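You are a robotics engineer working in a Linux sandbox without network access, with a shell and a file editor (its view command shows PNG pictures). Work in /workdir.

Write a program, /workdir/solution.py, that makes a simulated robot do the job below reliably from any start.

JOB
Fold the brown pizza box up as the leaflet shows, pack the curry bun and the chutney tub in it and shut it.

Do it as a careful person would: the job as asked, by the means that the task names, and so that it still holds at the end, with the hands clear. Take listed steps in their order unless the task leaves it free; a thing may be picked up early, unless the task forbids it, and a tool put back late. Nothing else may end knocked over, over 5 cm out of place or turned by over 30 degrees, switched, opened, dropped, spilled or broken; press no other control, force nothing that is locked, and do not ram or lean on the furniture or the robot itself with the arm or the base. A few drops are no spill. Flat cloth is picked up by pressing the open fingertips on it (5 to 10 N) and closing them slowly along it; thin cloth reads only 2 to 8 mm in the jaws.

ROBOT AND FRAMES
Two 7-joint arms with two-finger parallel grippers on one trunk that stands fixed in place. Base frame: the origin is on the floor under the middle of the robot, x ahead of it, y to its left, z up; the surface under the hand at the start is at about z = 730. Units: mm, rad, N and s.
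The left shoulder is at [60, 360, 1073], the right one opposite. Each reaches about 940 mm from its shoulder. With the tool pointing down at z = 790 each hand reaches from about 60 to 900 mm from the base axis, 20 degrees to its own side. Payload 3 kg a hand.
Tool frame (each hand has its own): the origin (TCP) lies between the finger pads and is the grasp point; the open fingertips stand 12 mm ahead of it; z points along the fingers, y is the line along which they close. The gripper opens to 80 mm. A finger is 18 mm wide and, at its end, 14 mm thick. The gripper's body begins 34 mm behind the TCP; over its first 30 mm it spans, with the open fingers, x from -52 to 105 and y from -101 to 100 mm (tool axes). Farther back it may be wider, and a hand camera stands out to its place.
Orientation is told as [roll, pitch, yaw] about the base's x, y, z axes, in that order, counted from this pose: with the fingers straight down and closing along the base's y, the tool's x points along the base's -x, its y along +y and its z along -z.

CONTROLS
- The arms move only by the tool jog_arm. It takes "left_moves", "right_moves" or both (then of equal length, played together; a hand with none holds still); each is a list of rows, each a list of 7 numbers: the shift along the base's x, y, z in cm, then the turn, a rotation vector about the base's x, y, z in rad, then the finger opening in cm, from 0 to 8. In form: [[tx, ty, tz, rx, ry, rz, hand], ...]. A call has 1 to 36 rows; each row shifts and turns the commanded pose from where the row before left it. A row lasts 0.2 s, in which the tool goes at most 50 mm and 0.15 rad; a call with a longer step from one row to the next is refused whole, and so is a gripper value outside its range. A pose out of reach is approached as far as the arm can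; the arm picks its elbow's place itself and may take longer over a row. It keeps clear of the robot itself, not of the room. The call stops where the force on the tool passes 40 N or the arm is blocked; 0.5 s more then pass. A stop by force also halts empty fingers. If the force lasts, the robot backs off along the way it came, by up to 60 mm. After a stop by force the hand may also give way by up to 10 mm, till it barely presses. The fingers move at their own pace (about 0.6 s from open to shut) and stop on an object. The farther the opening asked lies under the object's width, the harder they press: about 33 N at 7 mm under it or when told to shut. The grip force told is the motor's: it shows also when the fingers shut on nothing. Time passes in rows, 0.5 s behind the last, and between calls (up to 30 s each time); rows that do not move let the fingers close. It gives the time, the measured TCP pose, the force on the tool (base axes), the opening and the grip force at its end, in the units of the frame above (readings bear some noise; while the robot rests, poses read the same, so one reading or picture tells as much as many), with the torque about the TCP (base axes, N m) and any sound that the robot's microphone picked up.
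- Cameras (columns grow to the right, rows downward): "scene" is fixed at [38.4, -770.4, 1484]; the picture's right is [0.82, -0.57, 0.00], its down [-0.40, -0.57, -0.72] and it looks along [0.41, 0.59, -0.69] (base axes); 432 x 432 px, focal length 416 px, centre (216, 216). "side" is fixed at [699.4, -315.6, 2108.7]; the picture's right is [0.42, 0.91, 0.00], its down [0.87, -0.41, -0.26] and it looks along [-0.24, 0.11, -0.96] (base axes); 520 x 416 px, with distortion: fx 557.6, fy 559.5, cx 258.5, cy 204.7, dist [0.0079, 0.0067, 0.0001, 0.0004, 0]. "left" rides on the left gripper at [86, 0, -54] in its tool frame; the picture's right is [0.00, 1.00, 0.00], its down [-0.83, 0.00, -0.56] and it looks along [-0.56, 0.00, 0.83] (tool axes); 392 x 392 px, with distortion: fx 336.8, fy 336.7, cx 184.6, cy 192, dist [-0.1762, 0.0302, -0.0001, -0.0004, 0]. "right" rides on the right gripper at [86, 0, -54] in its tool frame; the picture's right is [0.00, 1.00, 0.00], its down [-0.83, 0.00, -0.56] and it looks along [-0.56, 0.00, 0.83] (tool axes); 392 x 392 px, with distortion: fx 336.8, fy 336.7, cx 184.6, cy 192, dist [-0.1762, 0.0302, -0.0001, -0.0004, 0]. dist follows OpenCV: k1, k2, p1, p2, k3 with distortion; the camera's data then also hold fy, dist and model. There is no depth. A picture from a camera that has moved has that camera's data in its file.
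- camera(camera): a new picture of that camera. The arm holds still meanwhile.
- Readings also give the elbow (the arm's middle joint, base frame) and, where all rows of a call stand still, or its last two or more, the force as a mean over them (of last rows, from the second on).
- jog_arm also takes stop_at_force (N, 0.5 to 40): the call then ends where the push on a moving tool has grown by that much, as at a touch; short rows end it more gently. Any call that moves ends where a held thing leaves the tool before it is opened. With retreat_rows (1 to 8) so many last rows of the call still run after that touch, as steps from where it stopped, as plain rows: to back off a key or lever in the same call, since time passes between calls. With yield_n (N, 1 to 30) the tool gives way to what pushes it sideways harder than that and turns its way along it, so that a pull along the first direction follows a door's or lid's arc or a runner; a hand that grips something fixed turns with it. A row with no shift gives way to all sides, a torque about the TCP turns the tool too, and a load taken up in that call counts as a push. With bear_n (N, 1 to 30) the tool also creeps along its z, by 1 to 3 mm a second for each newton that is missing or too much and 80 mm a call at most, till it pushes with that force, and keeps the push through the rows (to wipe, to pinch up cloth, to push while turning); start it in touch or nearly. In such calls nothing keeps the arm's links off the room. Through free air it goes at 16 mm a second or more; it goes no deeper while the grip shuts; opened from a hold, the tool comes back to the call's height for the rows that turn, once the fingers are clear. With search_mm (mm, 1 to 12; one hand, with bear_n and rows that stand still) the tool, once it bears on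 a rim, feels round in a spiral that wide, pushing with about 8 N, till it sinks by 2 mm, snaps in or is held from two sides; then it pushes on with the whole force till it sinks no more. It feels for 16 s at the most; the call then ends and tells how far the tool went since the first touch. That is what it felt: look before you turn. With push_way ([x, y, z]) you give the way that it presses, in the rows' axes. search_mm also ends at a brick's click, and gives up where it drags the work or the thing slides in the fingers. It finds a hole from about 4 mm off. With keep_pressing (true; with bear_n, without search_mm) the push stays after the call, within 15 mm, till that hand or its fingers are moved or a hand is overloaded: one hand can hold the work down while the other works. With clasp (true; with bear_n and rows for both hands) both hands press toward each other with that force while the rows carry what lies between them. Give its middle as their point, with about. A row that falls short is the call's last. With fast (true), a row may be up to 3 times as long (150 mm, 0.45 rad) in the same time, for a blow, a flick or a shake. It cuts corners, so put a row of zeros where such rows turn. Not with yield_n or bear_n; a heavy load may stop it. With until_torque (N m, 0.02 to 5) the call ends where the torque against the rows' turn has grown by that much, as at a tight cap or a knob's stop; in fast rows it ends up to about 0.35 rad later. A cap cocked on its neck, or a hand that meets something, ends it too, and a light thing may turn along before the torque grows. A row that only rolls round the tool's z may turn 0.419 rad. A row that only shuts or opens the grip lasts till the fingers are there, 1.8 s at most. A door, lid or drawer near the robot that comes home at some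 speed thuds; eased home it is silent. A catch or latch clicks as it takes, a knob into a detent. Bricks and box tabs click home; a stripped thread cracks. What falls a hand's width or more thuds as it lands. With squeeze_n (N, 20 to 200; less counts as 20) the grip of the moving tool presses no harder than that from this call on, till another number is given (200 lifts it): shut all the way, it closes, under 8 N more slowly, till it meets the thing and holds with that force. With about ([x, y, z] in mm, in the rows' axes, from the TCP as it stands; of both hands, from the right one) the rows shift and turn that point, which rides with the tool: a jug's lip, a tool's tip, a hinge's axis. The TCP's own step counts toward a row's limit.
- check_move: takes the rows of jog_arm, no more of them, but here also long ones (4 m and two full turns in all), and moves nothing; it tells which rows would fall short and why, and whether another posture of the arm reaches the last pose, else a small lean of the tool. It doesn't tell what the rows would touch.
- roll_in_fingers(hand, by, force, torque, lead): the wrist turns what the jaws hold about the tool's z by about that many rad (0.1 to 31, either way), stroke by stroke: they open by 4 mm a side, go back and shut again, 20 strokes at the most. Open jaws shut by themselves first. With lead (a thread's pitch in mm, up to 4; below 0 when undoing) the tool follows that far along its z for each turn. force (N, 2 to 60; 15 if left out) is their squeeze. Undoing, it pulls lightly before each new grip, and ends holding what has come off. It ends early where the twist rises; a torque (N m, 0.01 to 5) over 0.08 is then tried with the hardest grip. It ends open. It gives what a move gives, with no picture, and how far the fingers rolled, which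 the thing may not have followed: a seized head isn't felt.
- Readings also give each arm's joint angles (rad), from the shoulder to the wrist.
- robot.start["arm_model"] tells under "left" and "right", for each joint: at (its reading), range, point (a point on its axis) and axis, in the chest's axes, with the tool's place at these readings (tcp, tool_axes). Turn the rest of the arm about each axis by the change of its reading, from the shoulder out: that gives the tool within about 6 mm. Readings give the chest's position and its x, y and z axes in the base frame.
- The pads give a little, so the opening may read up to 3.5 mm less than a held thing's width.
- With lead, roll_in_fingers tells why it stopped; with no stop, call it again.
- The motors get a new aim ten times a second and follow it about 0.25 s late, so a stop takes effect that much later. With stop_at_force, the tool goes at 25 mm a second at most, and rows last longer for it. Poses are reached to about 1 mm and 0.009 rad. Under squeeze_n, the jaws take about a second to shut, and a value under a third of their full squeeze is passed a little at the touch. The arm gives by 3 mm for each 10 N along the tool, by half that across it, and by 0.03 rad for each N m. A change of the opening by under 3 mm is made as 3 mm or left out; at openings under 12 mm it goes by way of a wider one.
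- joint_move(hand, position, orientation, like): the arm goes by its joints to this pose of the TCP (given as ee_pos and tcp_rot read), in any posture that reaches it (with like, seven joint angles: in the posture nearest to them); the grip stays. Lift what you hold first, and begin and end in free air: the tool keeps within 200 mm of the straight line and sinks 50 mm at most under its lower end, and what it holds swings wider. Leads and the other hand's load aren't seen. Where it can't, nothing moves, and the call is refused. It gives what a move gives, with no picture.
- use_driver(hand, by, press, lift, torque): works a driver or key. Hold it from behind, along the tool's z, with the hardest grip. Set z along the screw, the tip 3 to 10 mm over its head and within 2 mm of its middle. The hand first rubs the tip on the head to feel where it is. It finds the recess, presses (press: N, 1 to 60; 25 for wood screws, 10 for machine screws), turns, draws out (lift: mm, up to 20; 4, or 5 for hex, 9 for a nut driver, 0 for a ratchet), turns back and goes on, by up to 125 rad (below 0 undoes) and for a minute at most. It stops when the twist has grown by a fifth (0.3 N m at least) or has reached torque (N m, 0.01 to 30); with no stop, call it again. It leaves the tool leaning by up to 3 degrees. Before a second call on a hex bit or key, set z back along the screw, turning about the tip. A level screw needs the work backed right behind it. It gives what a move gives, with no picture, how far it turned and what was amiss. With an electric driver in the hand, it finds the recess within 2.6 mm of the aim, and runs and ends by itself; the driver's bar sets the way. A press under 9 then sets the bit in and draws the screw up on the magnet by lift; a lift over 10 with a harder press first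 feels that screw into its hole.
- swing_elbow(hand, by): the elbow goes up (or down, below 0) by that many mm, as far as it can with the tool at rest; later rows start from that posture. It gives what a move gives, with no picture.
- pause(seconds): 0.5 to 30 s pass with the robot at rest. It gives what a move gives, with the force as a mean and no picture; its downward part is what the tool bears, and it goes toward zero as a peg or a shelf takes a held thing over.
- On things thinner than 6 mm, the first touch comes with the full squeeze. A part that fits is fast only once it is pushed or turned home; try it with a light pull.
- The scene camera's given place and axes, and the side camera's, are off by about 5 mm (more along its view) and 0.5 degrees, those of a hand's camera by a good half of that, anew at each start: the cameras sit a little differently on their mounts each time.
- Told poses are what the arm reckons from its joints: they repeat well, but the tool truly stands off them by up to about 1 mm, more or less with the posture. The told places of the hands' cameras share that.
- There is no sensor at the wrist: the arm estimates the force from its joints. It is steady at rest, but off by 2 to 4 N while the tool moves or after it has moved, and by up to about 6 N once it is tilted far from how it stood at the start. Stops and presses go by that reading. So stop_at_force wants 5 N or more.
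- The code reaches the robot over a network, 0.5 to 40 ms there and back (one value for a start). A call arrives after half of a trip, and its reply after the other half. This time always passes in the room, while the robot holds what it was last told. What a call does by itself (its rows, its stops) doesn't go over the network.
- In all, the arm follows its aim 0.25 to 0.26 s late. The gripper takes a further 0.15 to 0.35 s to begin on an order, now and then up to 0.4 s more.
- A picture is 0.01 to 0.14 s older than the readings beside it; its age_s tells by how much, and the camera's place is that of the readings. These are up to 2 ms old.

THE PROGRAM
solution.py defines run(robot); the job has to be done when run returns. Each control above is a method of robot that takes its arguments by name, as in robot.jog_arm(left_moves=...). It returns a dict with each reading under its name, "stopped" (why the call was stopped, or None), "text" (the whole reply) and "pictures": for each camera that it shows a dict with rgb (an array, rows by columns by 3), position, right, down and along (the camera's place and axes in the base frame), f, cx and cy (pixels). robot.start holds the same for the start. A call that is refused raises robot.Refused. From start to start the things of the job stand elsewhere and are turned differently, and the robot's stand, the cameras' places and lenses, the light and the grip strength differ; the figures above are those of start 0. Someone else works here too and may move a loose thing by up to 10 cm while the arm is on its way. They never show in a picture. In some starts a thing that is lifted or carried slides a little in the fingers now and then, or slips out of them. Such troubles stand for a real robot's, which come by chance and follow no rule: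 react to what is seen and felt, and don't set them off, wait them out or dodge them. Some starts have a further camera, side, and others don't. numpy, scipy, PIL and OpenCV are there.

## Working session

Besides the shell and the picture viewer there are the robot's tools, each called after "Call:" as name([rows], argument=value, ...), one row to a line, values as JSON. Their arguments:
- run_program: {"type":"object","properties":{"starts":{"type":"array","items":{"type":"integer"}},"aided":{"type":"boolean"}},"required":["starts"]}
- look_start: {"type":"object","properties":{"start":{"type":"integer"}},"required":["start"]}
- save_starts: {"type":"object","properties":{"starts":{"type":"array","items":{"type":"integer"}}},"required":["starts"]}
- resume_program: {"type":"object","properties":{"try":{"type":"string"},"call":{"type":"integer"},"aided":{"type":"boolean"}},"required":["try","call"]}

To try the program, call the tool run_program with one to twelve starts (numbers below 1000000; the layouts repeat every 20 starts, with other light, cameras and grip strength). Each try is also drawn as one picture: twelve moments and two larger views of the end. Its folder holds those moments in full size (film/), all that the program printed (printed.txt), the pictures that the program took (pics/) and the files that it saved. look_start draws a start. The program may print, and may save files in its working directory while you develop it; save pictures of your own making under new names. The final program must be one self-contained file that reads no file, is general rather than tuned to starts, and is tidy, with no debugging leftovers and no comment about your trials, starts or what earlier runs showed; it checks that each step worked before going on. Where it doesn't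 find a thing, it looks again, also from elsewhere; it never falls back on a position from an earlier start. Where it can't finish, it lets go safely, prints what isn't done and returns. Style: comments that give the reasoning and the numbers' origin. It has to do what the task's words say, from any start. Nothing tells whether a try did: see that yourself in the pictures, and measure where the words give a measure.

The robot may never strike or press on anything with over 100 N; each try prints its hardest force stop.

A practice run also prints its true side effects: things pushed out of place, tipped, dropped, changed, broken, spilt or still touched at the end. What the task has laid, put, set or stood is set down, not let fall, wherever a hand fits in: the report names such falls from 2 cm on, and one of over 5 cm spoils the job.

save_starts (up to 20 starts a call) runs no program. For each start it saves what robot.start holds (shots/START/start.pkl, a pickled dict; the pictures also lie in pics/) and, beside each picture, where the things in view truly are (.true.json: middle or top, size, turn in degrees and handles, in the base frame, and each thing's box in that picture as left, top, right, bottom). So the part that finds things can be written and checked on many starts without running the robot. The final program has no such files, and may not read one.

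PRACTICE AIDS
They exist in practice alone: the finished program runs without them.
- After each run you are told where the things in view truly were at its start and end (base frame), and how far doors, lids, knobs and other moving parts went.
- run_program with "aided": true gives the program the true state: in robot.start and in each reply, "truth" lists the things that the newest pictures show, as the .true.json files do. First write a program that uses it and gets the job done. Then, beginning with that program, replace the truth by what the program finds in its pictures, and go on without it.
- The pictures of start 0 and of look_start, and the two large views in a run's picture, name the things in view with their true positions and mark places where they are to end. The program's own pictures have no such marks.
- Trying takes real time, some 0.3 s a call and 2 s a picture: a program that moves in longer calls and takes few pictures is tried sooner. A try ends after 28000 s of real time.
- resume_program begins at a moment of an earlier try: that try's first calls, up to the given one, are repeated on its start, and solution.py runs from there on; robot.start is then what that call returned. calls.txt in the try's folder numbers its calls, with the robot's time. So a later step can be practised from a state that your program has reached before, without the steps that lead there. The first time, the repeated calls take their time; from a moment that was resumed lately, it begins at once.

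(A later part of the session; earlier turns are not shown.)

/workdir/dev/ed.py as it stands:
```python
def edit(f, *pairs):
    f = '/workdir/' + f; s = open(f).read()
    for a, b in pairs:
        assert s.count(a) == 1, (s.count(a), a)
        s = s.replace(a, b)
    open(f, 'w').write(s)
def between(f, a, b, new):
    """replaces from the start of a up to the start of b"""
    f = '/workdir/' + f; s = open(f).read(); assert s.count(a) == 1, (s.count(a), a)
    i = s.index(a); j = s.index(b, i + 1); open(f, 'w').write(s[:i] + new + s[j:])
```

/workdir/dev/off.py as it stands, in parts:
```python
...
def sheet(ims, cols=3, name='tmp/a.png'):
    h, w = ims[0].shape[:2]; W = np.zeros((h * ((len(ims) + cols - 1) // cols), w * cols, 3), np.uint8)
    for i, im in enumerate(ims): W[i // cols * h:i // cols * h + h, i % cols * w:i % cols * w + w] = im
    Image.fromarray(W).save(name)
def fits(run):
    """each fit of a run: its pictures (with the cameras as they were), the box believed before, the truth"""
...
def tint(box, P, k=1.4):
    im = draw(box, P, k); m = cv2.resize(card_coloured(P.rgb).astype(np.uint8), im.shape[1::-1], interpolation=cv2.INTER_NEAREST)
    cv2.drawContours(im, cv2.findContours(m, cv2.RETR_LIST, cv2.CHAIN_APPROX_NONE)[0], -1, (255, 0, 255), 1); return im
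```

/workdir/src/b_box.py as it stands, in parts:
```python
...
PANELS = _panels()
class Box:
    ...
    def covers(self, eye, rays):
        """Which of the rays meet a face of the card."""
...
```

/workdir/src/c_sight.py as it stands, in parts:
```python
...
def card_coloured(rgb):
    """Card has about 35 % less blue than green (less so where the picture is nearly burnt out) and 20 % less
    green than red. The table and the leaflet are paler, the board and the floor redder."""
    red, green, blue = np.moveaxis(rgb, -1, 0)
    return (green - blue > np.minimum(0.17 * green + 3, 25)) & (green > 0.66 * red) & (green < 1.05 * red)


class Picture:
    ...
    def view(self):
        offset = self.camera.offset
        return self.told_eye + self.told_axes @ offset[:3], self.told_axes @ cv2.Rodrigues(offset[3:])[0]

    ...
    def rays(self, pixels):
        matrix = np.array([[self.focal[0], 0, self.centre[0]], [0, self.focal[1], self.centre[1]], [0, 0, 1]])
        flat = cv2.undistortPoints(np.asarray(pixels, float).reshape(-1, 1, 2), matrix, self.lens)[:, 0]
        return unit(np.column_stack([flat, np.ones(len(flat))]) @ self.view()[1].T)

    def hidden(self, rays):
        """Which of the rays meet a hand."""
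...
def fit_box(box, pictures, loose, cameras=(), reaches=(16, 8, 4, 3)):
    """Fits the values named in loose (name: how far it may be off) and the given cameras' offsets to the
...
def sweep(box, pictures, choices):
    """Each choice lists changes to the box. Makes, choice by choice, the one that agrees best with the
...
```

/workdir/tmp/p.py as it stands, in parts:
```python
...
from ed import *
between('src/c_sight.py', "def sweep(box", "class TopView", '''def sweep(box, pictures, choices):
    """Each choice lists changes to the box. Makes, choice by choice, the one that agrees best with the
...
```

```bash
cd /workdir; for s in 20 26 30 35 38; do echo "--- $s"; ./lg 089_start$s . 200 | awk '/== lock/{f=1} /== set the back/{f=0} f' | grep -E "lock_inner|seat_tabs|press|fit|!!|unpinch" | sed -E 's/ R\([-0-9. ]+\) F\([-0-9 ]+\)( g[0-9./]+N)?//; s/\| head.*//' | tail -n +5; done
```

```text
--- 20
[166] unpinch Lfe=90 box<439 -205 731 2/0>
[171] lock_inner_wall L(0.8 77.2 11.6) F(-0 -2 4) g30.6/0.9N wt=97 iw=54
[172] unpinch box<437 -201 731 2/0>
[174] lock_inner_wall L(1.4 79.9 6.1) F(-1 2 4) g30.6/3.1N
[175] seat_tabs L(0.3 84.9 4.8) F(-1 1 2) g9.0/35.3N wt=72 iw=109 box<436 -205 732 2/0>
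[176] seat_tabs L(0.2 84.9 4.8) F(-1 1 2) g9.0/21.7N
[177] press L(0.8 84.4 4.9) F(-3 5 15) g9.0/22.3N
[178] press L(1.0 83.9 4.9) F(-3 6 18) g9.0/21.8N
[179] press L(1.1 83.8 4.8) F(-4 5 21) g9.3/21.8N
[180] seat_tabs L(0.5 84.3 4.8) F(1 1 5) g9.3/21.5N
[181] seat_tabs L(1.1 85.2 4.7) F(0 2 2) wt=74 iw=104
[185] seat_tabs L(0.6 84.9 64.3) F(-0 1 2)
[186] seat_tabs L(0.5 88.1 55.3) F(0 0 2)
[187] seat_tabs L(0.6 87.3 47.6) F(1 1 4)
[188] press L(0.5 86.5 46.6) F(-2 2 15) wt=80 iw=98 | heard: click, click
[189] press L(0.5 86.2 46.6) F(-2 3 18)
[190] press L(0.6 86.1 46.3) F(-3 5 22)
[191] seat_tabs L(0.1 87.7 64.6) F(-1 -0 1) wt=83 iw=96
    fit 0.90 1.4s err(-0.0 -1.5 -0.1) Ls 87/89 Rs 87/89 Rbe 53/74 fw 89/89
--- 26
[175] unpinch box<486 -193 731 1/0>
[180] lock_inner_wall L(1.1 77.5 11.6) F(2 -4 4) g30.4/1.0N wt=98 iw=52
[181] unpinch box<485 -191 731 1/0>
[183] lock_inner_wall L(2.2 79.5 6.4) F(1 -3 3) g31.0/2.5N
[184] seat_tabs L(0.0 84.6 5.7) F(2 -4 -2) g9.2/28.7N wt=72 iw=108 box<483 -195 732 1/0>
[185] seat_tabs L(0.1 84.6 5.6) F(2 -4 -2) g9.2/17.8N
[186] press L(1.0 83.7 4.7) F(0 -1 10) g9.2/18.0N
[187] press L(1.0 83.6 4.5) F(-2 2 17) g9.2/18.1N wt=74 iw=106
[188] press L(1.3 83.5 4.3) F(-3 3 19) g9.2/18.6N wt=78 iw=102
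[189] seat_tabs L(0.5 85.1 4.7) F(1 -2 -0) g9.2/18.1N
[190] seat_tabs L(0.6 85.1 4.6) F(1 -2 -0) iw=100
[194] seat_tabs L(0.9 84.3 65.1) F(2 -3 -2)
[195] seat_tabs L(0.6 87.6 56.1) F(1 -5 -2)
[196] seat_tabs L(0.4 87.7 47.5) F(1 -3 2)
[197] press L(0.5 86.8 46.7) F(-2 -0 15) wt=81 | heard: click, click
[198] press L(0.5 86.6 46.5) F(-2 1 19) iw=98
[199] press L(0.5 86.5 46.3) F(-2 1 21) wt=83
[200] seat_tabs L(-0.7 88.7 63.9) F(1 -3 -4) iw=95 box<483 -193 732 1/0>
    fit 0.80 1.4s err(-0.4 -0.7 0.1) Ls 85/89 Rs 85/89 fw 90/89
--- 30
[200] unpinch 
[205] lock_inner_wall L(0.2 78.0 11.9) F(0 -3 6) g29.2/0.9N wt=97 iw=58 
[206] unpinch iw=54 box<403 -239 731 2/0> 
[208] lock_inner_wall L(1.1 80.1 6.7) F(1 1 6) g29.4/2.6N box<403 -237 731 2/0> 
[209] seat_tabs L(0.7 85.2 5.6) F(1 0 1) g8.8/44.3N wt=72 iw=109 box<402 -242 732 1/0> 
[210] seat_tabs L(0.7 85.2 5.6) F(0 -0 1) g9.0/23.2N 
[211] press L(1.3 84.1 5.6) F(-2 2 13) g9.0/22.6N 
[212] press L(1.4 83.9 5.6) F(-2 5 19) g9.0/22.5N 
[213] seat_tabs L(0.8 84.8 5.7) F(1 0 3) g9.0/23.1N 
[214] seat_tabs L(1.0 85.1 4.4) F(0 1 1) iw=106 
[218] seat_tabs L(0.5 85.2 64.9) F(1 -0 0) 
[219] seat_tabs L(0.9 87.7 56.2) F(1 1 1) 
[220] seat_tabs L(0.6 87.2 48.0) F(-0 1 6) wt=80 iw=99 
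[221] press L(0.7 86.6 47.6) F(0 2 15) 
[222] press L(0.5 86.4 47.2) F(-1 2 19) wt=83 iw=96 
[223] press L(0.5 86.3 47.1) F(-2 3 21) 
[224] seat_tabs L(-0.0 88.6 64.1) F(0 -0 0) 
    fit 0.95 1.4s err(0.8 0.2 0.5) Ls 85/89 Rs 86/89 Lbe 55/75 Rbe 54/74 fw 91/89
--- 35
[226] unpinch box<388 -154 731 3/0>
[231] lock_inner_wall L(0.5 78.4 11.9) F(2 -2 4) g30.3/1.0N wt=97 iw=56
[232] unpinch iw=52 box<387 -150 731 2/0>
[234] lock_inner_wall L(0.3 80.8 5.6) F(-0 1 3) g31.3/3.3N box<387 -148 731 2/0>
[235] seat_tabs L(0.3 86.2 5.1) F(1 -0 -1) g9.2/18.8N wt=72 iw=108 box<387 -153 732 2/1>
[236] seat_tabs L(0.4 85.8 5.3) F(2 -0 -1) g9.2/18.1N
[237] press L(0.2 85.4 4.8) F(-2 5 16) g9.2/18.3N
[238] press L(0.6 85.2 4.1) F(-2 6 18) g9.3/18.3N wt=78 iw=103
[239] press L(0.6 85.1 3.8) F(-3 7 19) g9.3/18.0N wt=80 iw=101
[240] press L(0.8 85.3 2.9) F(-3 4 19) g9.3/17.8N | heard: click, click
[241] seat_tabs L(0.0 86.3 4.1) F(1 0 0) g9.3/17.8N
[242] seat_tabs L(0.1 86.2 4.1) F(1 0 0)
[246] seat_tabs L(0.5 85.9 64.8) F(-1 0 0)
[247] seat_tabs L(0.2 89.0 55.3) F(0 -3 2)
[248] seat_tabs L(0.4 88.3 47.1) F(1 0 2)
[249] press L(0.5 86.9 46.3) F(-1 6 18)
[250] press L(0.5 86.8 46.2) F(-0 4 20) iw=98
[251] press L(0.5 86.7 46.1) F(-1 5 22) wt=83
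[252] seat_tabs L(0.3 87.3 64.5) F(0 -0 -0)
    fit 0.91 1.3s err(2.0 -1.6 0.4) Ls 86/89 Rs 85/89 Rbe 86/74 fw 88/89
--- 38
[165] unpinch box<388 6 731 2/0>
[170] lock_inner_wall L(-0.1 78.9 10.5) F(-0 -1 5) g31.6/1.5N wt=98 iw=52
[171] unpinch box<388 8 731 2/0>
[173] lock_inner_wall L(-0.4 79.9 5.2) F(0 -0 5) g30.0/2.6N
[174] seat_tabs L(-0.3 85.6 4.9) F(-0 -0 0) g9.0/43.0N wt=71 iw=109 box<388 4 732 2/0>
[175] seat_tabs L(-0.3 85.6 4.8) F(-0 -0 0) g9.0/22.7N
[176] press L(-0.3 85.5 4.7) F(-3 3 20) g9.0/22.4N
[177] seat_tabs L(-0.3 85.6 4.6) F(-1 -1 2) g9.0/22.7N
[178] seat_tabs L(-0.2 85.8 4.6) F(0 -0 -0) iw=106
[182] seat_tabs L(-0.5 85.2 64.2) F(1 1 0)
[183] seat_tabs L(-0.8 88.0 54.4) F(0 -1 2)
[184] seat_tabs L(0.6 88.6 47.3) F(-2 0 6) wt=79 iw=100
[185] press L(0.4 88.0 46.5) F(-5 2 21) wt=82 iw=97 | heard: click, click
[186] seat_tabs L(0.5 87.6 64.3) F(-0 0 -0)
    fit 0.90 1.3s err(1.0 -1.5 -0.1) Ls 85/89 Rs 85/89 Lbe 79/72 Rbe 53/75 fw 88/89
```

```bash
cd /workdir; grep -c click runs/089_start30/log.txt; grep click runs/089_start30/log.txt | cut -c1-200; ./lg 089_start39 . 200 | awk '/== fold the far side/{f=1} f' | grep -E "fit|!!|bend|==|look_from" | head -40; ./lg 089_start38 . 330 | awk '/== fold the flap/{f=1} f' | head -14; cat dev/off.py
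```

```text
1
[221] press L(0.7 86.6 47.6) F(0 2 15) | head pan, tilt: [-0.307, 0.986] | heard: click, click
== fold the far side up t=110 elbows [array([ 272.,  310., 1316.]), array([  15., -594., 1297.])]
[65] look_from L(-0.7 169.4 170.1) F(1 2 1) R(-0.1 -53.0 90.2) F(0 -1 1)
    fit 0.97 0.2s err(0.7 0.1 0.5)
[78] look_from L(0.5 129.8 170.0) F(0 -0 -0) R(-0.0 -52.2 2.8) F(-7 -3 25)
    fit 0.98 0.2s err(-0.0 -1.6 -0.3) Ls 7/7
[82] bend L(32.6 53.7 34.8) F(10 1 2) R(2.5 -51.1 2.8) F(-8 -2 28) Ls=114
[84] bend L(86.5 52.4 75.9) F(1 1 -0) R(2.6 -50.8 2.8) F(-7 -1 27) Ls=67
[85] look_from L(80.3 128.4 169.7) F(-2 1 -0) R(2.8 -50.9 2.8) F(-7 -1 27)
    fit 0.64 0.4s err(-18.8 -1.6 -0.3) Ls 25/67
!! fold the far side up Failed('it does not stay up')
    fit 0.75 0.3s err(-0.6 -0.1 -0.5) Ls 24/67
[97] look_from L(-0.6 169.6 170.1) F(0 0 0) R(0.4 -52.3 89.8) F(0 -1 2)
    fit 0.80 0.3s err(1.7 0.3 -0.2) Ls 22/67
[105] bend L(32.0 54.1 33.0) F(8 1 2) R(0.2 -52.5 2.8) F(-4 -3 29) Ls=116
[107] bend L(86.5 54.0 75.1) F(0 1 -1) R(-0.2 -52.2 2.8) F(-5 -3 29) Ls=68
[108] look_from L(80.2 130.4 169.7) F(1 0 -1) R(-0.2 -52.1 2.9) F(-5 -4 30)
    fit 0.65 0.4s err(-20.0 -0.8 -0.0) Ls 24/68
!! fold the far side up Failed('it does not stay up')
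    fit 0.75 0.3s err(-0.3 -1.1 -0.2) Ls 23/68
[120] look_from L(-1.3 167.8 170.3) F(0 2 -1) R(-0.6 -53.6 89.9) F(-1 0 0)
    fit 0.79 0.3s err(0.4 -1.0 0.1) Ls 22/68
[128] bend L(31.6 53.3 34.0) F(9 0 2) R(0.6 -53.1 2.9) F(-5 -3 29) Ls=116
[130] bend L(85.5 53.3 76.3) F(-1 1 -2) R(0.3 -52.7 2.9) F(-5 -2 30) Ls=69
[131] look_from L(79.2 130.2 170.7) F(-0 1 0) R(0.3 -52.7 2.9) F(-5 -3 29)
    fit 0.66 0.4s err(-22.3 -0.7 0.2) Ls 14/69
!! fold the far side up Failed('it does not stay up')
== fold the flap t=514 elbows [array([ 290.,  296., 1296.]), array([ 223., -610., 1205.])]
[266] release R(-7.5 -275.5 9.2) F(1 -0 2) box<410 5 732 0/0>
[267] rise R(-7.6 -274.7 74.9) F(1 3 1)
[268] look_from L(0.0 -185.6 90.1) F(0 1 2) R(-0.2 -375.8 169.7) F(-0 1 1)
    fit 0.89 0.4s err(0.1 -1.5 0.2) Lbe 104/97 Rbe 114/97
[271] hold L(-0.2 -185.0 12.2) F(2 0 1)
[272] hold L(0.6 -184.8 3.3) F(-2 0 5)
[273] press L(0.9 -185.3 3.1) F(-3 5 20)
[274] press L(0.9 -185.3 3.0) F(-4 8 26)
[275] descend R(0.4 -359.6 48.5) F(-0 0 3) ELBOW -645 STOP stopped in row 7 (right hand): the arm was blocked; the commanded pose is now the measured one | the right forearm leant on something, up to 19 N
!! fold the flap Failed('stopped in row 7 (right hand): the arm was blocked; the commanded pose is now the measured one')
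[276] open_up R(0.2 -359.1 48.2) F(1 -1 2) | the right forearm leant on something, up to 17 N
[277] lift L(0.8 -186.2 59.7) F(0 -0 -1) R(-0.1 -358.4 59.8) F(2 1 0) | the right forearm leant on something, up to 16 N
[278] lift L(0.6 -146.5 119.7) F(-1 -0 -0) R(-0.8 -398.5 119.8) F(1 1 1)
"""offline helpers: load the pictures of a run as Picture objects"""
import sys, pickle, glob, os
os.chdir('/workdir')
for f in ('a_head','b_box','c_sight','c_things'): exec(open(f'src/{f}.py').read())
from PIL import Image
np.set_printoptions(precision=2, suppress=True, linewidth=200)
TN = {'left side':('side',1),'right side':('side',-1),'left front ear':('ear',1,1),'right front ear':('ear',-1,1),'left back ear':('ear',1,-1),'right back ear':('ear',-1,-1),'front wall':'front wall','wall top':'wall top','inner wall':'inner wall','back wall':'back wall','lid':'lid','left lid wing':('wing',1),'right lid wing':('wing',-1),'lid flap':'flap'}
def rundir(run): return f'runs/{run}' if os.path.isdir(f'runs/{run}') else sorted(glob.glob(f'runs/{run}*'))[0]
def load(run):
    S = pickle.load(open(rundir(run) + '/shots.pkl', 'rb')); cams = {LEFT: Camera(), RIGHT: Camera()}; T = {}
    for d in S:
        if d['cam'] not in cams: continue
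        d['pic']['rgb'] = cv2.imdecode(np.frombuffer(d['pic']['rgb'], np.uint8), 1); r = d['reading']
        hands = [(vec(*r[h + '_ee_pos']), Rotation.from_euler('xyz', r[h + '_tcp_rot']).as_matrix() @ DOWN, hand_blocks(r[h + '_opening'], h == d['cam'])) for h in cams]
        d['P'] = Picture(cams[d['cam']], d['pic'], hands)
        T = {**T, **{t['name']: t for t in d['truth'] or []}}; d['T'] = T
        if 'brown pizza box' in T:
            b = T['brown pizza box']
            d['box'] = Box({'x': b['centre'][0], 'y': b['centre'][1], 'yaw': (b['yaw'] + 360) % 360 - 180., **{v: T['brown pizza box ' + k]['now'] for k, v in TN.items() if 'brown pizza box ' + k in T}})
    return [d for d in S if 'P' in d], cams
def draw(box, P, k=2, reach=3):
    im = cv2.resize(np.clip(P.rgb, 0, 255).astype(np.uint8), None, fx=k, fy=k, interpolation=cv2.INTER_CUBIC)
    o = Outline(box, P, reach); q = P.project(o.points(box)); m = np.zeros(len(q)); m[o.found] = o.misses(box)
    for p, f, e in zip(q, o.found, m): cv2.circle(im, tuple(int(v) for v in (p + .5) * k), 1, (0, 160, 0) if f and abs(e) < 1 else (0, 0, 255) if f else (255, 0, 0), -1)
    return im
def sheet(ims, cols=3, name='tmp/a.png'):
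    h, w = ims[0].shape[:2]; W = np.zeros((h * ((len(ims) + cols - 1) // cols), w * cols, 3), np.uint8)
    for i, im in enumerate(ims): W[i // cols * h:i // cols * h + h, i % cols * w:i % cols * w + w] = im
    Image.fromarray(W).save(name)
def fits(run):
    """each fit of a run: its pictures (with the cameras as they were), the box believed before, the truth"""
    S, cams = load(run); F = pickle.load(open(rundir(run) + '/fits.pkl', 'rb'))
    for f in F:
        G = [d for d in S if d['n'] <= f['n']][-f['count']:]; f['G'] = G; f['P'] = []
        for d in G:
            c = Camera(); c.gains, c.offset = f['cams'][d['cam']]; f['P'].append(Picture(c, d['pic'], d['P'].hands))
        f['true'] = G[-1].get('box'); f['box'] = Box(f['box']); f['run'] = run
    return F
def tint(box, P, k=1.4):
    im = draw(box, P, k); m = cv2.resize(card_coloured(P.rgb).astype(np.uint8), im.shape[1::-1], interpolation=cv2.INTER_NEAREST)
    cv2.drawContours(im, cv2.findContours(m, cv2.RETR_LIST, cv2.CHAIN_APPROX_NONE)[0], -1, (255, 0, 255), 1); return im
```

```bash
cd /workdir; cat > tmp/v1.py <<'EOF'
exec(open('dev/off.py').read())
F = fits('089_start39')
F = [f for f in F if f['n'] in (86, 87)]
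ims = []
for f in F:
    print(f['n'], f['changed'], {k: round(v) for k, v in f['box'].values.items() if v})
    for P in f['P']: ims += [tint(f['true'], P, 1.5), tint(f['box'], P, 1.5)]
sheet(ims, 2)
EOF
python3 tmp/v1.py
```

```text
86 {('side', 1): (0, 90)} {'x': 437, 'y': -193, 'yaw': 2, ('side', 1): 7, ('side', -1): 64}
```

View /workdir/tmp/a.png

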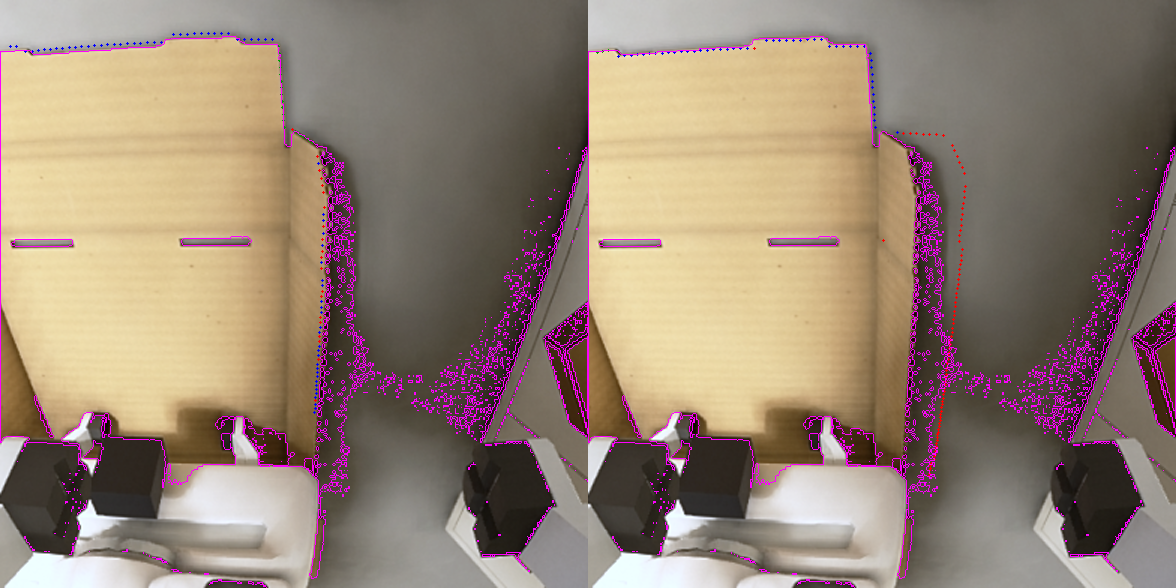

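```bash
cd /workdir; cat > tmp/v2.py <<'EOF'
exec(open('dev/off.py').read())
runs = [os.path.basename(d) for d in sorted(glob.glob('runs/08[349]_*')) if os.path.exists(d + '/fits.pkl')]
ALL = [f for r in runs for f in fits(r) if f['true']]
print(len(ALL))
C, B = [], []
for f in ALL[::2]:
    for P in f['P']:
        rows, cols = np.mgrid[2:392:4, 2:392:4].reshape(2, -1); rays = P.rays(np.column_stack([cols, rows])); clear = ~P.hidden(rays)
        m = f['true'].covers(P.view()[0], rays).reshape(98, 98).astype(np.uint8)
        inner = cv2.erode(m, np.ones((5, 5))).ravel() > 0
        ring = ((cv2.dilate(m, np.ones((21, 21))) > 0) & ~(cv2.dilate(m, np.ones((5, 5))) > 0)).ravel()
        C.append(P.rgb[rows, cols][inner & clear]); B.append(P.rgb[rows, cols][ring & clear])
C, B = np.concatenate(C), np.concatenate(B)
B = B[(B[:, 1] > 0.66 * B[:, 0]) & (B[:, 1] < 1.05 * B[:, 0])]
for lo, hi in ((10, 25), (25, 40), (40, 55), (55, 70), (70, 90), (90, 110), (110, 140), (140, 180), (180, 220), (220, 245), (245, 300)):
    c = C[(C[:, 1] >= lo) & (C[:, 1] < hi)]; b = B[(B[:, 1] >= lo) & (B[:, 1] < hi)]
    print(lo, hi, 'card n', len(c), np.percentile(c[:, 1] - c[:, 2], (2, 5, 10, 50)), 'g/r', np.percentile(c[:, 1] / c[:, 0], (5, 50, 95)), ' back n', len(b), np.percentile(b[:, 1] - b[:, 2], (50, 90, 95, 98)) if len(b) else '')
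EOF
python3 tmp/v2.py
```

```text
284
10 25 card n 5009 [ 5.35  6.61  7.82 12.42] g/r [0.48 0.59 0.67]  back n 1577 [3.43 6.01 6.89 7.81]
25 40 card n 9249 [12.94 14.12 15.12 18.82] g/r [0.58 0.65 0.71]  back n 1772 [ 3.94  8.7   9.74 11.29]
40 55 card n 14765 [18.09 19.45 20.67 24.75] g/r [0.63 0.69 0.74]  back n 4388 [ 8.71 11.12 11.96 13.1 ]
55 70 card n 24775 [23.09 24.84 26.16 30.16] g/r [0.68 0.74 0.78]  back n 9292 [ 9.46 12.14 12.92 13.97]
70 90 card n 57586 [26.27 28.33 29.72 34.23] g/r [0.72 0.77 0.8 ]  back n 30860 [ 8.32 12.02 13.09 14.38]
90 110 card n 85249 [28.09 29.81 31.16 36.18] g/r [0.75 0.79 0.82]  back n 34074 [ 6.78 10.75 12.8  17.58]
110 140 card n 116318 [30.76 32.1  33.3  37.55] g/r [0.78 0.82 0.85]  back n 36843 [ 4.07  8.45 11.64 17.02]
140 180 card n 216155 [34.31 35.47 36.55 40.38] g/r [0.82 0.86 0.91]  back n 54734 [0.02 4.14 5.54 7.73]
180 220 card n 161853 [32.81 35.62 37.69 43.19] g/r [0.87 0.91 0.95]  back n 39748 [-3.6   0.82  2.18  3.59]
220 245 card n 10799 [23.78 26.77 29.89 42.91] g/r [0.89 0.96 1.  ]  back n 3815 [-2.74  0.24  0.4   1.29]
245 300 card n 126 [32.67 45.03 45.84 47.9 ] g/r [0.97 0.98 1.  ]  back n 4 [-17.39 -16.89 -16.89 -16.89]
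```

```bash
cd /workdir; cat > tmp/e2.py <<'EOF'
exec(open('/workdir/dev/ed.py').read())
edit('src/c_sight.py', ('''    """Card has about 35 % less blue than green (less so where the picture is nearly burnt out) and 20 % less
    green than red. The table and the leaflet are paler, the board and the floor redder."""''',
'''    """Card has 30 to 40 levels less blue than green (40 % less in the shade) and 20 % less green than red. Table and
    leaflet are paler, even in a shadow that the card tints; the board and the floor are redder."""'''),
('np.minimum(0.17 * green + 3, 25)', 'np.minimum(0.25 * green + 4, 23)'))
EOF
python3 tmp/e2.py; cat > tmp/v3.py <<'EOF'
exec(open('dev/off.py').read())
from multiprocessing import Pool
def fit(box, pictures, changed):
    choices = [[{name: angle} for angle in range(low, high + 1, 4)] for name, (low, high) in changed.items()]
    loose = {'x': 6, 'y': 6, 'yaw': 2}
    box, _ = fit_box(sweep(box, pictures, choices), pictures, loose, reaches=(16, 8))
    loose.update({name: 10 if name in changed else 3 for name in PANELS if name in changed or box[name]})
    return fit_box(sweep(box, pictures, choices), pictures, loose, reaches=(8, 4, 3))
def one(run):
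    out = []
    for f in fits(run):
        if not f['true']: continue
        b, share = fit(f['box'], f['P'], f['changed']); T = f['true']
        d = b.place - T.place
        bad = {k: (round(b[k]), round(T[k])) for k in f['changed'] if abs(b[k] - T[k]) > (6 if k[0] != 'ear' else 22)}
        out.append((run, f['n'], round(share, 2), d.round(1), bad))
    return out
if __name__ == '__main__':
    runs = [os.path.basename(d) for p in sys.argv[1:] for d in sorted(glob.glob(f'runs/{p}_*')) if os.path.exists(d + '/fits.pkl')]
    R = sum(Pool(6).map(one, runs), [])
    print(len(R), 'rms', np.sqrt((np.array([r[3] for r in R]) ** 2).mean(axis=0)), 'min share', min(r[2] for r in R))
    for r in R:
        if r[4] or np.abs(r[3][:2]).max() > 3 or abs(r[3][2]) > 1.2 or r[2] < 0.5: print(r)
EOF
nproc; time python3 tmp/v3.py 083 084 089
```

```text
2
284 rms [1.24 1.98 0.33] min share 0.51
('089_start20', 151, np.float64(0.97), array([-1.9, -3.5, -0.1]), {})
('089_start26', 257, np.float64(0.91), array([-0.7,  0.4, -0.2]), {('wing', -1): (88, 98)})
('089_start26', 275, np.float64(0.78), array([-3. , -3. ,  1.4]), {})
('089_start26', 281, np.float64(0.75), array([-3.6, -5. ,  0.8]), {})
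('089_start30', 97, np.float64(0.92), array([-0.8, -0.5,  0.6]), {('ear', -1, -1): (52, 75)})
('089_start30', 287, np.float64(0.96), array([ 0.3, -0.6,  0.3]), {('wing', -1): (92, 100)})
('089_start30', 310, np.float64(0.86), array([-2. , -5.3,  0.7]), {('wing', 1): (88, 97)})
('089_start33', 152, np.float64(0.7), array([2.2, 4.3, 0.1]), {'front wall': (51, 45)})
('089_start33', 242, np.float64(0.63), array([ 1. , -0.8,  0.7]), {('wing', -1): (88, 99)})
('089_start33', 266, np.float64(0.79), array([ 2.5, -1.3,  0.7]), {('wing', 1): (88, 94)})
('089_start33', 342, np.float64(0.62), array([ 0.7, 17.1,  0.4]), {})
('089_start33', 407, np.float64(0.61), array([ 1.2, 17.3,  0.5]), {})
('089_start35', 308, np.float64(0.82), array([3.3, 0. , 0.2]), {})
('089_start35', 318, np.float64(0.84), array([3.2, 0.3, 0. ]), {})
('089_start35', 324, np.float64(0.88), array([ 0.8, -0.5,  0.3]), {('wing', -1): (88, 97)})
('089_start35', 342, np.float64(0.75), array([ 1.5, -3.1, -0.1]), {})
('089_start35', 351, np.float64(0.74), array([ 2.3, -3.1,  0.1]), {})
('089_start35', 357, np.float64(0.91), array([-0.2, -5.4,  0.6]), {})
('089_start38', 111, np.float64(0.89), array([-0.7, -0.8, -0. ]), {('ear', -1, -1): (52, 76)})
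('089_start38', 242, np.float64(0.88), array([ 0.8, -1. ,  0.1]), {('wing', -1): (88, 98)})
('089_start38', 265, np.float64(0.66), array([-1.4, -1.2,  1. ]), {('wing', 1): (88, 95)})
real	1m28.743s
user	2m38.679s
sys	0m3.082s
```

```bash
cd /workdir; for s in 20 24 26 30 33 35 38 39; do echo "--- $s"; ./lg 089_start$s "ELBOW|^==" 400 | sed -E 's/ F\([-0-9 ]+\)//g; s/\| head.*//; s/elbows \[array\([^)]*\), array//; s/ L\([-0-9. ]+\)//' | cut -c1-90 | tr '\n' ';' | sed 's/== /\n/g' | grep -E "ELBOW|flap|wing"; done; cat tmp/study4.py | head -40
```

```text
--- 20
find the blank t=0 ([  65., -353., 1399.])];[13] take_posture R(479.5 -369.9 200.7) ELBOW -591;[17] survey R(-0.7 -240.4 100.2) ELBOW -611;
set the back ears t=340 ([  70., -227., 1371.])];[210] fold_ears R(39.9 -132.5 20.5) ELBOW -631;
fold the near wing t=412 ([  -8., -607., 1275.])];
--- 24
find the blank t=0 ([ 137., -365., 1390.])];[13] take_posture R(480.2 -370.3 200.7) ELBOW -591;
fold the back ears in t=151 ([ 258., -558., 1241.])];[86] fold_ears R(35.8 -63.7 24.4) ELBOW -619 Lbe=150;
--- 26
find the blank t=0 ([  77., -360., 1399.])];[13] take_posture R(479.8 -370.0 200.1) ELBOW -591;
set the back ears t=351 ([ 136., -565., 1316.])];[216] fold_ears R(-45.0 -133.3 19.9) ELBOW -609;
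fold the near wing t=414 ([ 118., -584., 1304.])];
fold the far wing t=469 ([ 242., -579., 1233.])];
fold the flap t=527 ([ 233., -582., 1239.])];[368] descend R(0.4 -358.5 8.1) ELBOW -629;
--- 30
find the blank t=0 ([ -40., -357., 1384.])];[13] take_posture R(480.2 -370.6 200.6) ELBOW -591 ;[17] survey R(15.7 -247.2 99.3) ELBOW -607 ;
fold the back ears in t=154 ([ 248., -495., 1304.])];[88] fold_ears R(0.3 -169.5 25.5) ELBOW -636 ;[90] fold_ears R(37.1 -64.6 24.5) ELBOW -654 Ls=64 Lbe=149 ;
fold the near wing t=470 ([ -18., -610., 1269.])];
fold the far wing t=523 ([ 119., -643., 1224.])];
fold the flap t=579 ([ 108., -641., 1233.])];
--- 33
find the blank t=0 ([ 201., -316., 1364.])];[13] take_posture R(479.9 -370.1 200.6) ELBOW -591;
move the blank to free room t=96 ([ 347., -443., 1206.])];[62] move_box R(0.2 -299.9 170.8) ELBOW -636;
fold the near wing t=384 ([ 192., -584., 1270.])];
fold the far wing t=441 ([ 202., -627., 1195.])];
fold the flap t=499 ([ 193., -630., 1200.])];[277] descend R(-0.4 -356.8 7.8) ELBOW -658;
--- 35
find the blank t=0 ([ 103., -343., 1396.])];[13] take_posture R(479.9 -370.4 199.6) ELBOW -591;[17] survey R(-0.4 -240.1 100.2) ELBOW -611;
fold the near wing t=498 ([  38., -611., 1281.])];
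fold the far wing t=566 ([ 187., -617., 1230.])];
fold the flap t=637 ([ 179., -614., 1240.])];[369] descend R(-0.7 -358.8 9.0) ELBOW -641 box<418 -78 732 0/0>;
--- 38
find the blank t=0 ([ 265., -257., 1305.])];[13] take_posture R(480.0 -369.5 200.1) ELBOW -591;
move the blank to free room t=88 ([ 362., -418., 1183.])];[51] move_box R(-0.0 -298.8 170.4) ELBOW -611;
set the back ears t=338 ([ 229., -529., 1296.])];[190] look_from R(1.0 -299.0 169.8) ELBOW -626;
fold the near wing t=403 ([  99., -632., 1249.])];
fold the far wing t=458 ([ 229., -611., 1197.])];
fold the flap t=514 ([ 223., -610., 1205.])];[275] descend R(0.4 -359.6 48.5) ELBOW -645 STOP stopped in row 7 (right hand): the arm wa;
--- 39
find the blank t=0 ([  91., -347., 1398.])];[13] take_posture R(480.1 -369.8 200.4) ELBOW -591;
fold the far side up t=110 ([  15., -594., 1297.])];[117] find_again R(0.9 -230.1 239.3) ELBOW -606;

def _probe(self):
    H = self.hands
    nat, out = np.array([0.3, -0.2, -0.4, 2.3, -0.2, 0.9, -1.4]), np.array([1.68, -0.96, -1.52, 2.63, -1.2, 1.07, -0.47])
    H.POSTURE = {LEFT: H.POSTURE[LEFT], RIGHT: (nat + 0.85 * (out - nat)).tolist()}
    def sw():
        way = unit(H.pose(RIGHT)[0][:2] - H.SHOULDER[RIGHT]); e = np.array(H.reading['right_elbow'][:2]) - H.SHOULDER[RIGHT]
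        return way[1] * e[0] - way[0] * e[1]
    for y, w in ((-350, 12), (-350, 45), (-350, 75), (-350, 170), (-290, 12), (-290, 75), (-420, 25)):
        self.go_home(); H.set_frame(0, 0, 0)
        H.fly(RIGHT, (430, y, w)); res = []
        for x in range(400, 290, -12):
            try: H.fly(RIGHT, (x, y, w))
            except Failed as e: res.append('F ' + str(e)[-70:]); break
            q = np.round(np.array(H.reading['right_joint angles']) * 57.3)
            res.append('%d:%.0f/%.0f' % (x, sw(), q[3]))
            if sw() < 60: break
            last = q
        log('@@', y, w, ' '.join(res), last, q)
        H.fly(RIGHT, (430, y, w))
    self.go_home(); log('@@ home', np.array(H.reading['right_joint angles']).round(2).tolist(), H.reading['right_elbow'], np.array(H.reading['left_joint angles']).round(2).tolist())
Job.steps = lambda self: [('probe', lambda: _probe(self))]
```

```bash
cd /workdir; for s in 26 30 33 35 38; do echo "--- $s"; ./lg 089_start$s . 200 | awk '/== fold the near wing/{f=1} /== fold the flap/{f=0} f' | grep -E "drag_up|==|fit.*w " | sed -E 's/ R\([-0-9. ]+\) F\([-0-9 ]+\)//; s/\| head.*//; s/drag_up //; s/ g80[0-9./]+N//; s/elbows.*//; s/L\([-0-9.]+ [-0-9.]+ 3[0-9.]+\).*//; s/ [LR]be [0-9/]+//g; s/\[[0-9]+\] //' | tr '\n' ' ' | sed 's/fit/\n  fit/g; s/==/\n==/g'; echo; done
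```

```text
--- 26

== fold the near wing t=414  L(-78.2 -160.9 1.4) F(4 -3 2) L(-70.2 -163.0 1.9) F(-13 12 9) box<487 -56 731 0/0> L(-69.5 -163.3 1.7) F(-15 12 10) L(-62.6 -163.5 16.0) F(-15 10 -4) Rw=27 box<494 -57 732 -1/0>      
  fit 0.84 0.3s err(1.6 -0.8 -0.4) Rw 12/7     
  fit 0.88 0.5s err(-0.8 0.4 -0.2) Rw 88/98 
== fold the far wing t=469  L(79.8 -161.1 2.6) F(-1 -1 6) L(71.1 -162.5 2.4) F(11 5 4) L(70.9 -162.8 2.3) F(16 6 3) L(55.7 -167.5 19.8) F(1 -4 -2) Lw=9 box<487 -55 732 -1/0>      
  fit 0.79 0.4s err(-3.0 -3.2 1.4) Lw 7/9 Rw 92/98     
  fit 0.76 0.5s err(-3.6 -5.1 0.8) Lw 88/93 
--- 30

== fold the near wing t=470   L(-70.9 -162.3 2.6) F(-11 13 10)  L(-70.1 -163.3 2.9) F(-14 16 10) box<382 -133 731 1/0>  L(-64.1 -163.3 17.2) F(-15 14 -2) Rw=30 box<386 -134 731 0/0>       
  fit 0.87 0.3s err(0.6 0.6 0.7) Rw 8/8     
  fit 0.89 0.5s err(-0.8 -0.8 0.6) Rw 87/100 
== fold the far wing t=523     L(62.8 -162.2 20.0) F(13 10 -2) Lw=34 box<381 -132 732 1/0>       
  fit 0.83 0.3s err(-2.6 -2.2 0.5) Lw 9/11 Rw 93/100     
  fit 0.64 0.4s err(1.2 -0.5 -0.1) Lw 89/97 Rw 94/100 
--- 33

== fold the near wing t=384      
  fit 0.54 0.5s err(1.9 0.0 0.1) Rs 88/73 Lfe 90/73 Rfe 90/74 fw 84/47 wt 82/47 iw 98/54 L(-78.6 -161.1 1.7) F(-0 3 6) L(-72.0 -162.3 2.1) F(-15 17 12) L(-72.0 -162.3 2.1) F(-15 17 12) L(-64.3 -163.1 16.8) F(-13 11 0) Rw=29 box<444 -57 731 1/0>      
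  fit 0.73 0.4s err(2.6 -0.2 -0.1) Rs 91/73 Lfe 90/72 Rfe 90/73 fw 84/46 wt 82/47 iw 98/54 Rw 10/9     
  fit 0.67 0.5s err(0.8 -1.0 0.8) Rs 91/72 Lfe 90/72 Rfe 90/73 fw 84/46 wt 82/47 iw 98/54 Rw 88/99 
== fold the far wing t=441      
  fit 0.52 0.5s err(0.9 -0.0 -0.2) Rs 90/72 Lfe 90/72 Rfe 90/73 fw 81/46 wt 82/47 iw 98/54 Rw 93/99    L(54.6 -168.9 20.9) F(1 -2 2) Lw=11 box<437 -55 732 1/0>      
  fit 0.67 0.3s err(3.0 -0.3 0.3) Rs 90/72 Lfe 90/72 Rfe 90/73 fw 81/46 wt 82/47 iw 98/54 Lw 12/11     
  fit 0.57 0.6s err(2.6 1.4 -0.2) Rs 90/72 Lfe 90/72 Rfe 90/73 fw 81/46 wt 82/47 iw 98/54 Lw 83/94 
--- 35

== fold the near wing t=498  L(-78.7 -160.8 2.4) F(2 0 4) L(-71.8 -163.1 1.8) F(-14 12 10) L(-71.3 -163.4 1.8) F(-16 11 10) box<418 -76 731 0/0> L(-56.1 -167.0 21.4) F(-0 0 -0) Rw=3 box<423 -77 731 -1/0>      
  fit 0.82 0.3s err(3.3 0.1 0.2) Rw 5/3 L(-79.1 -161.0 2.3) F(1 0 4) L(-72.9 -162.0 1.9) F(-17 16 10) L(-72.9 -162.0 1.9) F(-15 13 8) L(-65.2 -162.7 19.3) F(-16 12 3) Rw=39 box<425 -78 732 -1/0>      
  fit 0.81 0.3s err(3.4 0.4 -0.0) Rw 16/15     
  fit 0.87 0.4s err(0.3 -0.7 0.5) Rw 88/97 
== fold the far wing t=566  L(79.1 -160.4 2.3) F(-0 0 4) L(70.2 -162.5 2.0) F(8 3 2) L(70.0 -162.8 1.9) F(12 8 3) L(54.8 -167.6 20.5) F(0 1 -0) Lw=3 box<417 -76 732 0/0>      
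  fit 0.76 0.3s err(1.9 -2.5 -0.2) Lw -0/3 Rw 90/97 L(79.0 -161.3 1.9) F(1 0 3) L(70.6 -162.7 1.8) F(11 3 4) L(70.2 -163.0 1.9) F(16 6 3) L(62.9 -162.7 20.9) F(14 8 2) Lw=39      
  fit 0.74 0.3s err(2.1 -3.1 0.2) Lw 9/14 Rw 90/97     
  fit 0.71 0.4s err(1.8 -4.7 0.2) Lw 88/96 Rw 90/97 
--- 38

== fold the near wing t=403  L(-78.8 -161.5 2.3) F(1 3 8) L(-71.7 -162.6 1.9) F(-16 14 13) L(-71.5 -162.7 1.9) F(-15 14 12) L(-63.6 -163.4 18.1) F(-15 11 -2) Rw=30 box<417 3 732 0/0>      
  fit 0.83 0.3s err(2.0 -0.4 -0.7) Rw 11/9     
  fit 0.88 0.5s err(0.8 -1.0 0.1) Rw 88/98 
== fold the far wing t=458  L(78.8 -160.8 2.1) F(-1 -0 7) L(70.9 -161.9 2.2) F(12 7 4) L(70.4 -162.2 1.8) F(15 10 5) L(63.3 -161.7 19.0) F(14 11 1) Lw=33 box<410 4 732 0/0>      
  fit 0.75 0.4s err(-0.7 0.1 0.2) Lw 14/11     
  fit 0.72 0.5s err(0.5 0.3 0.5) Lw 88/95 
```

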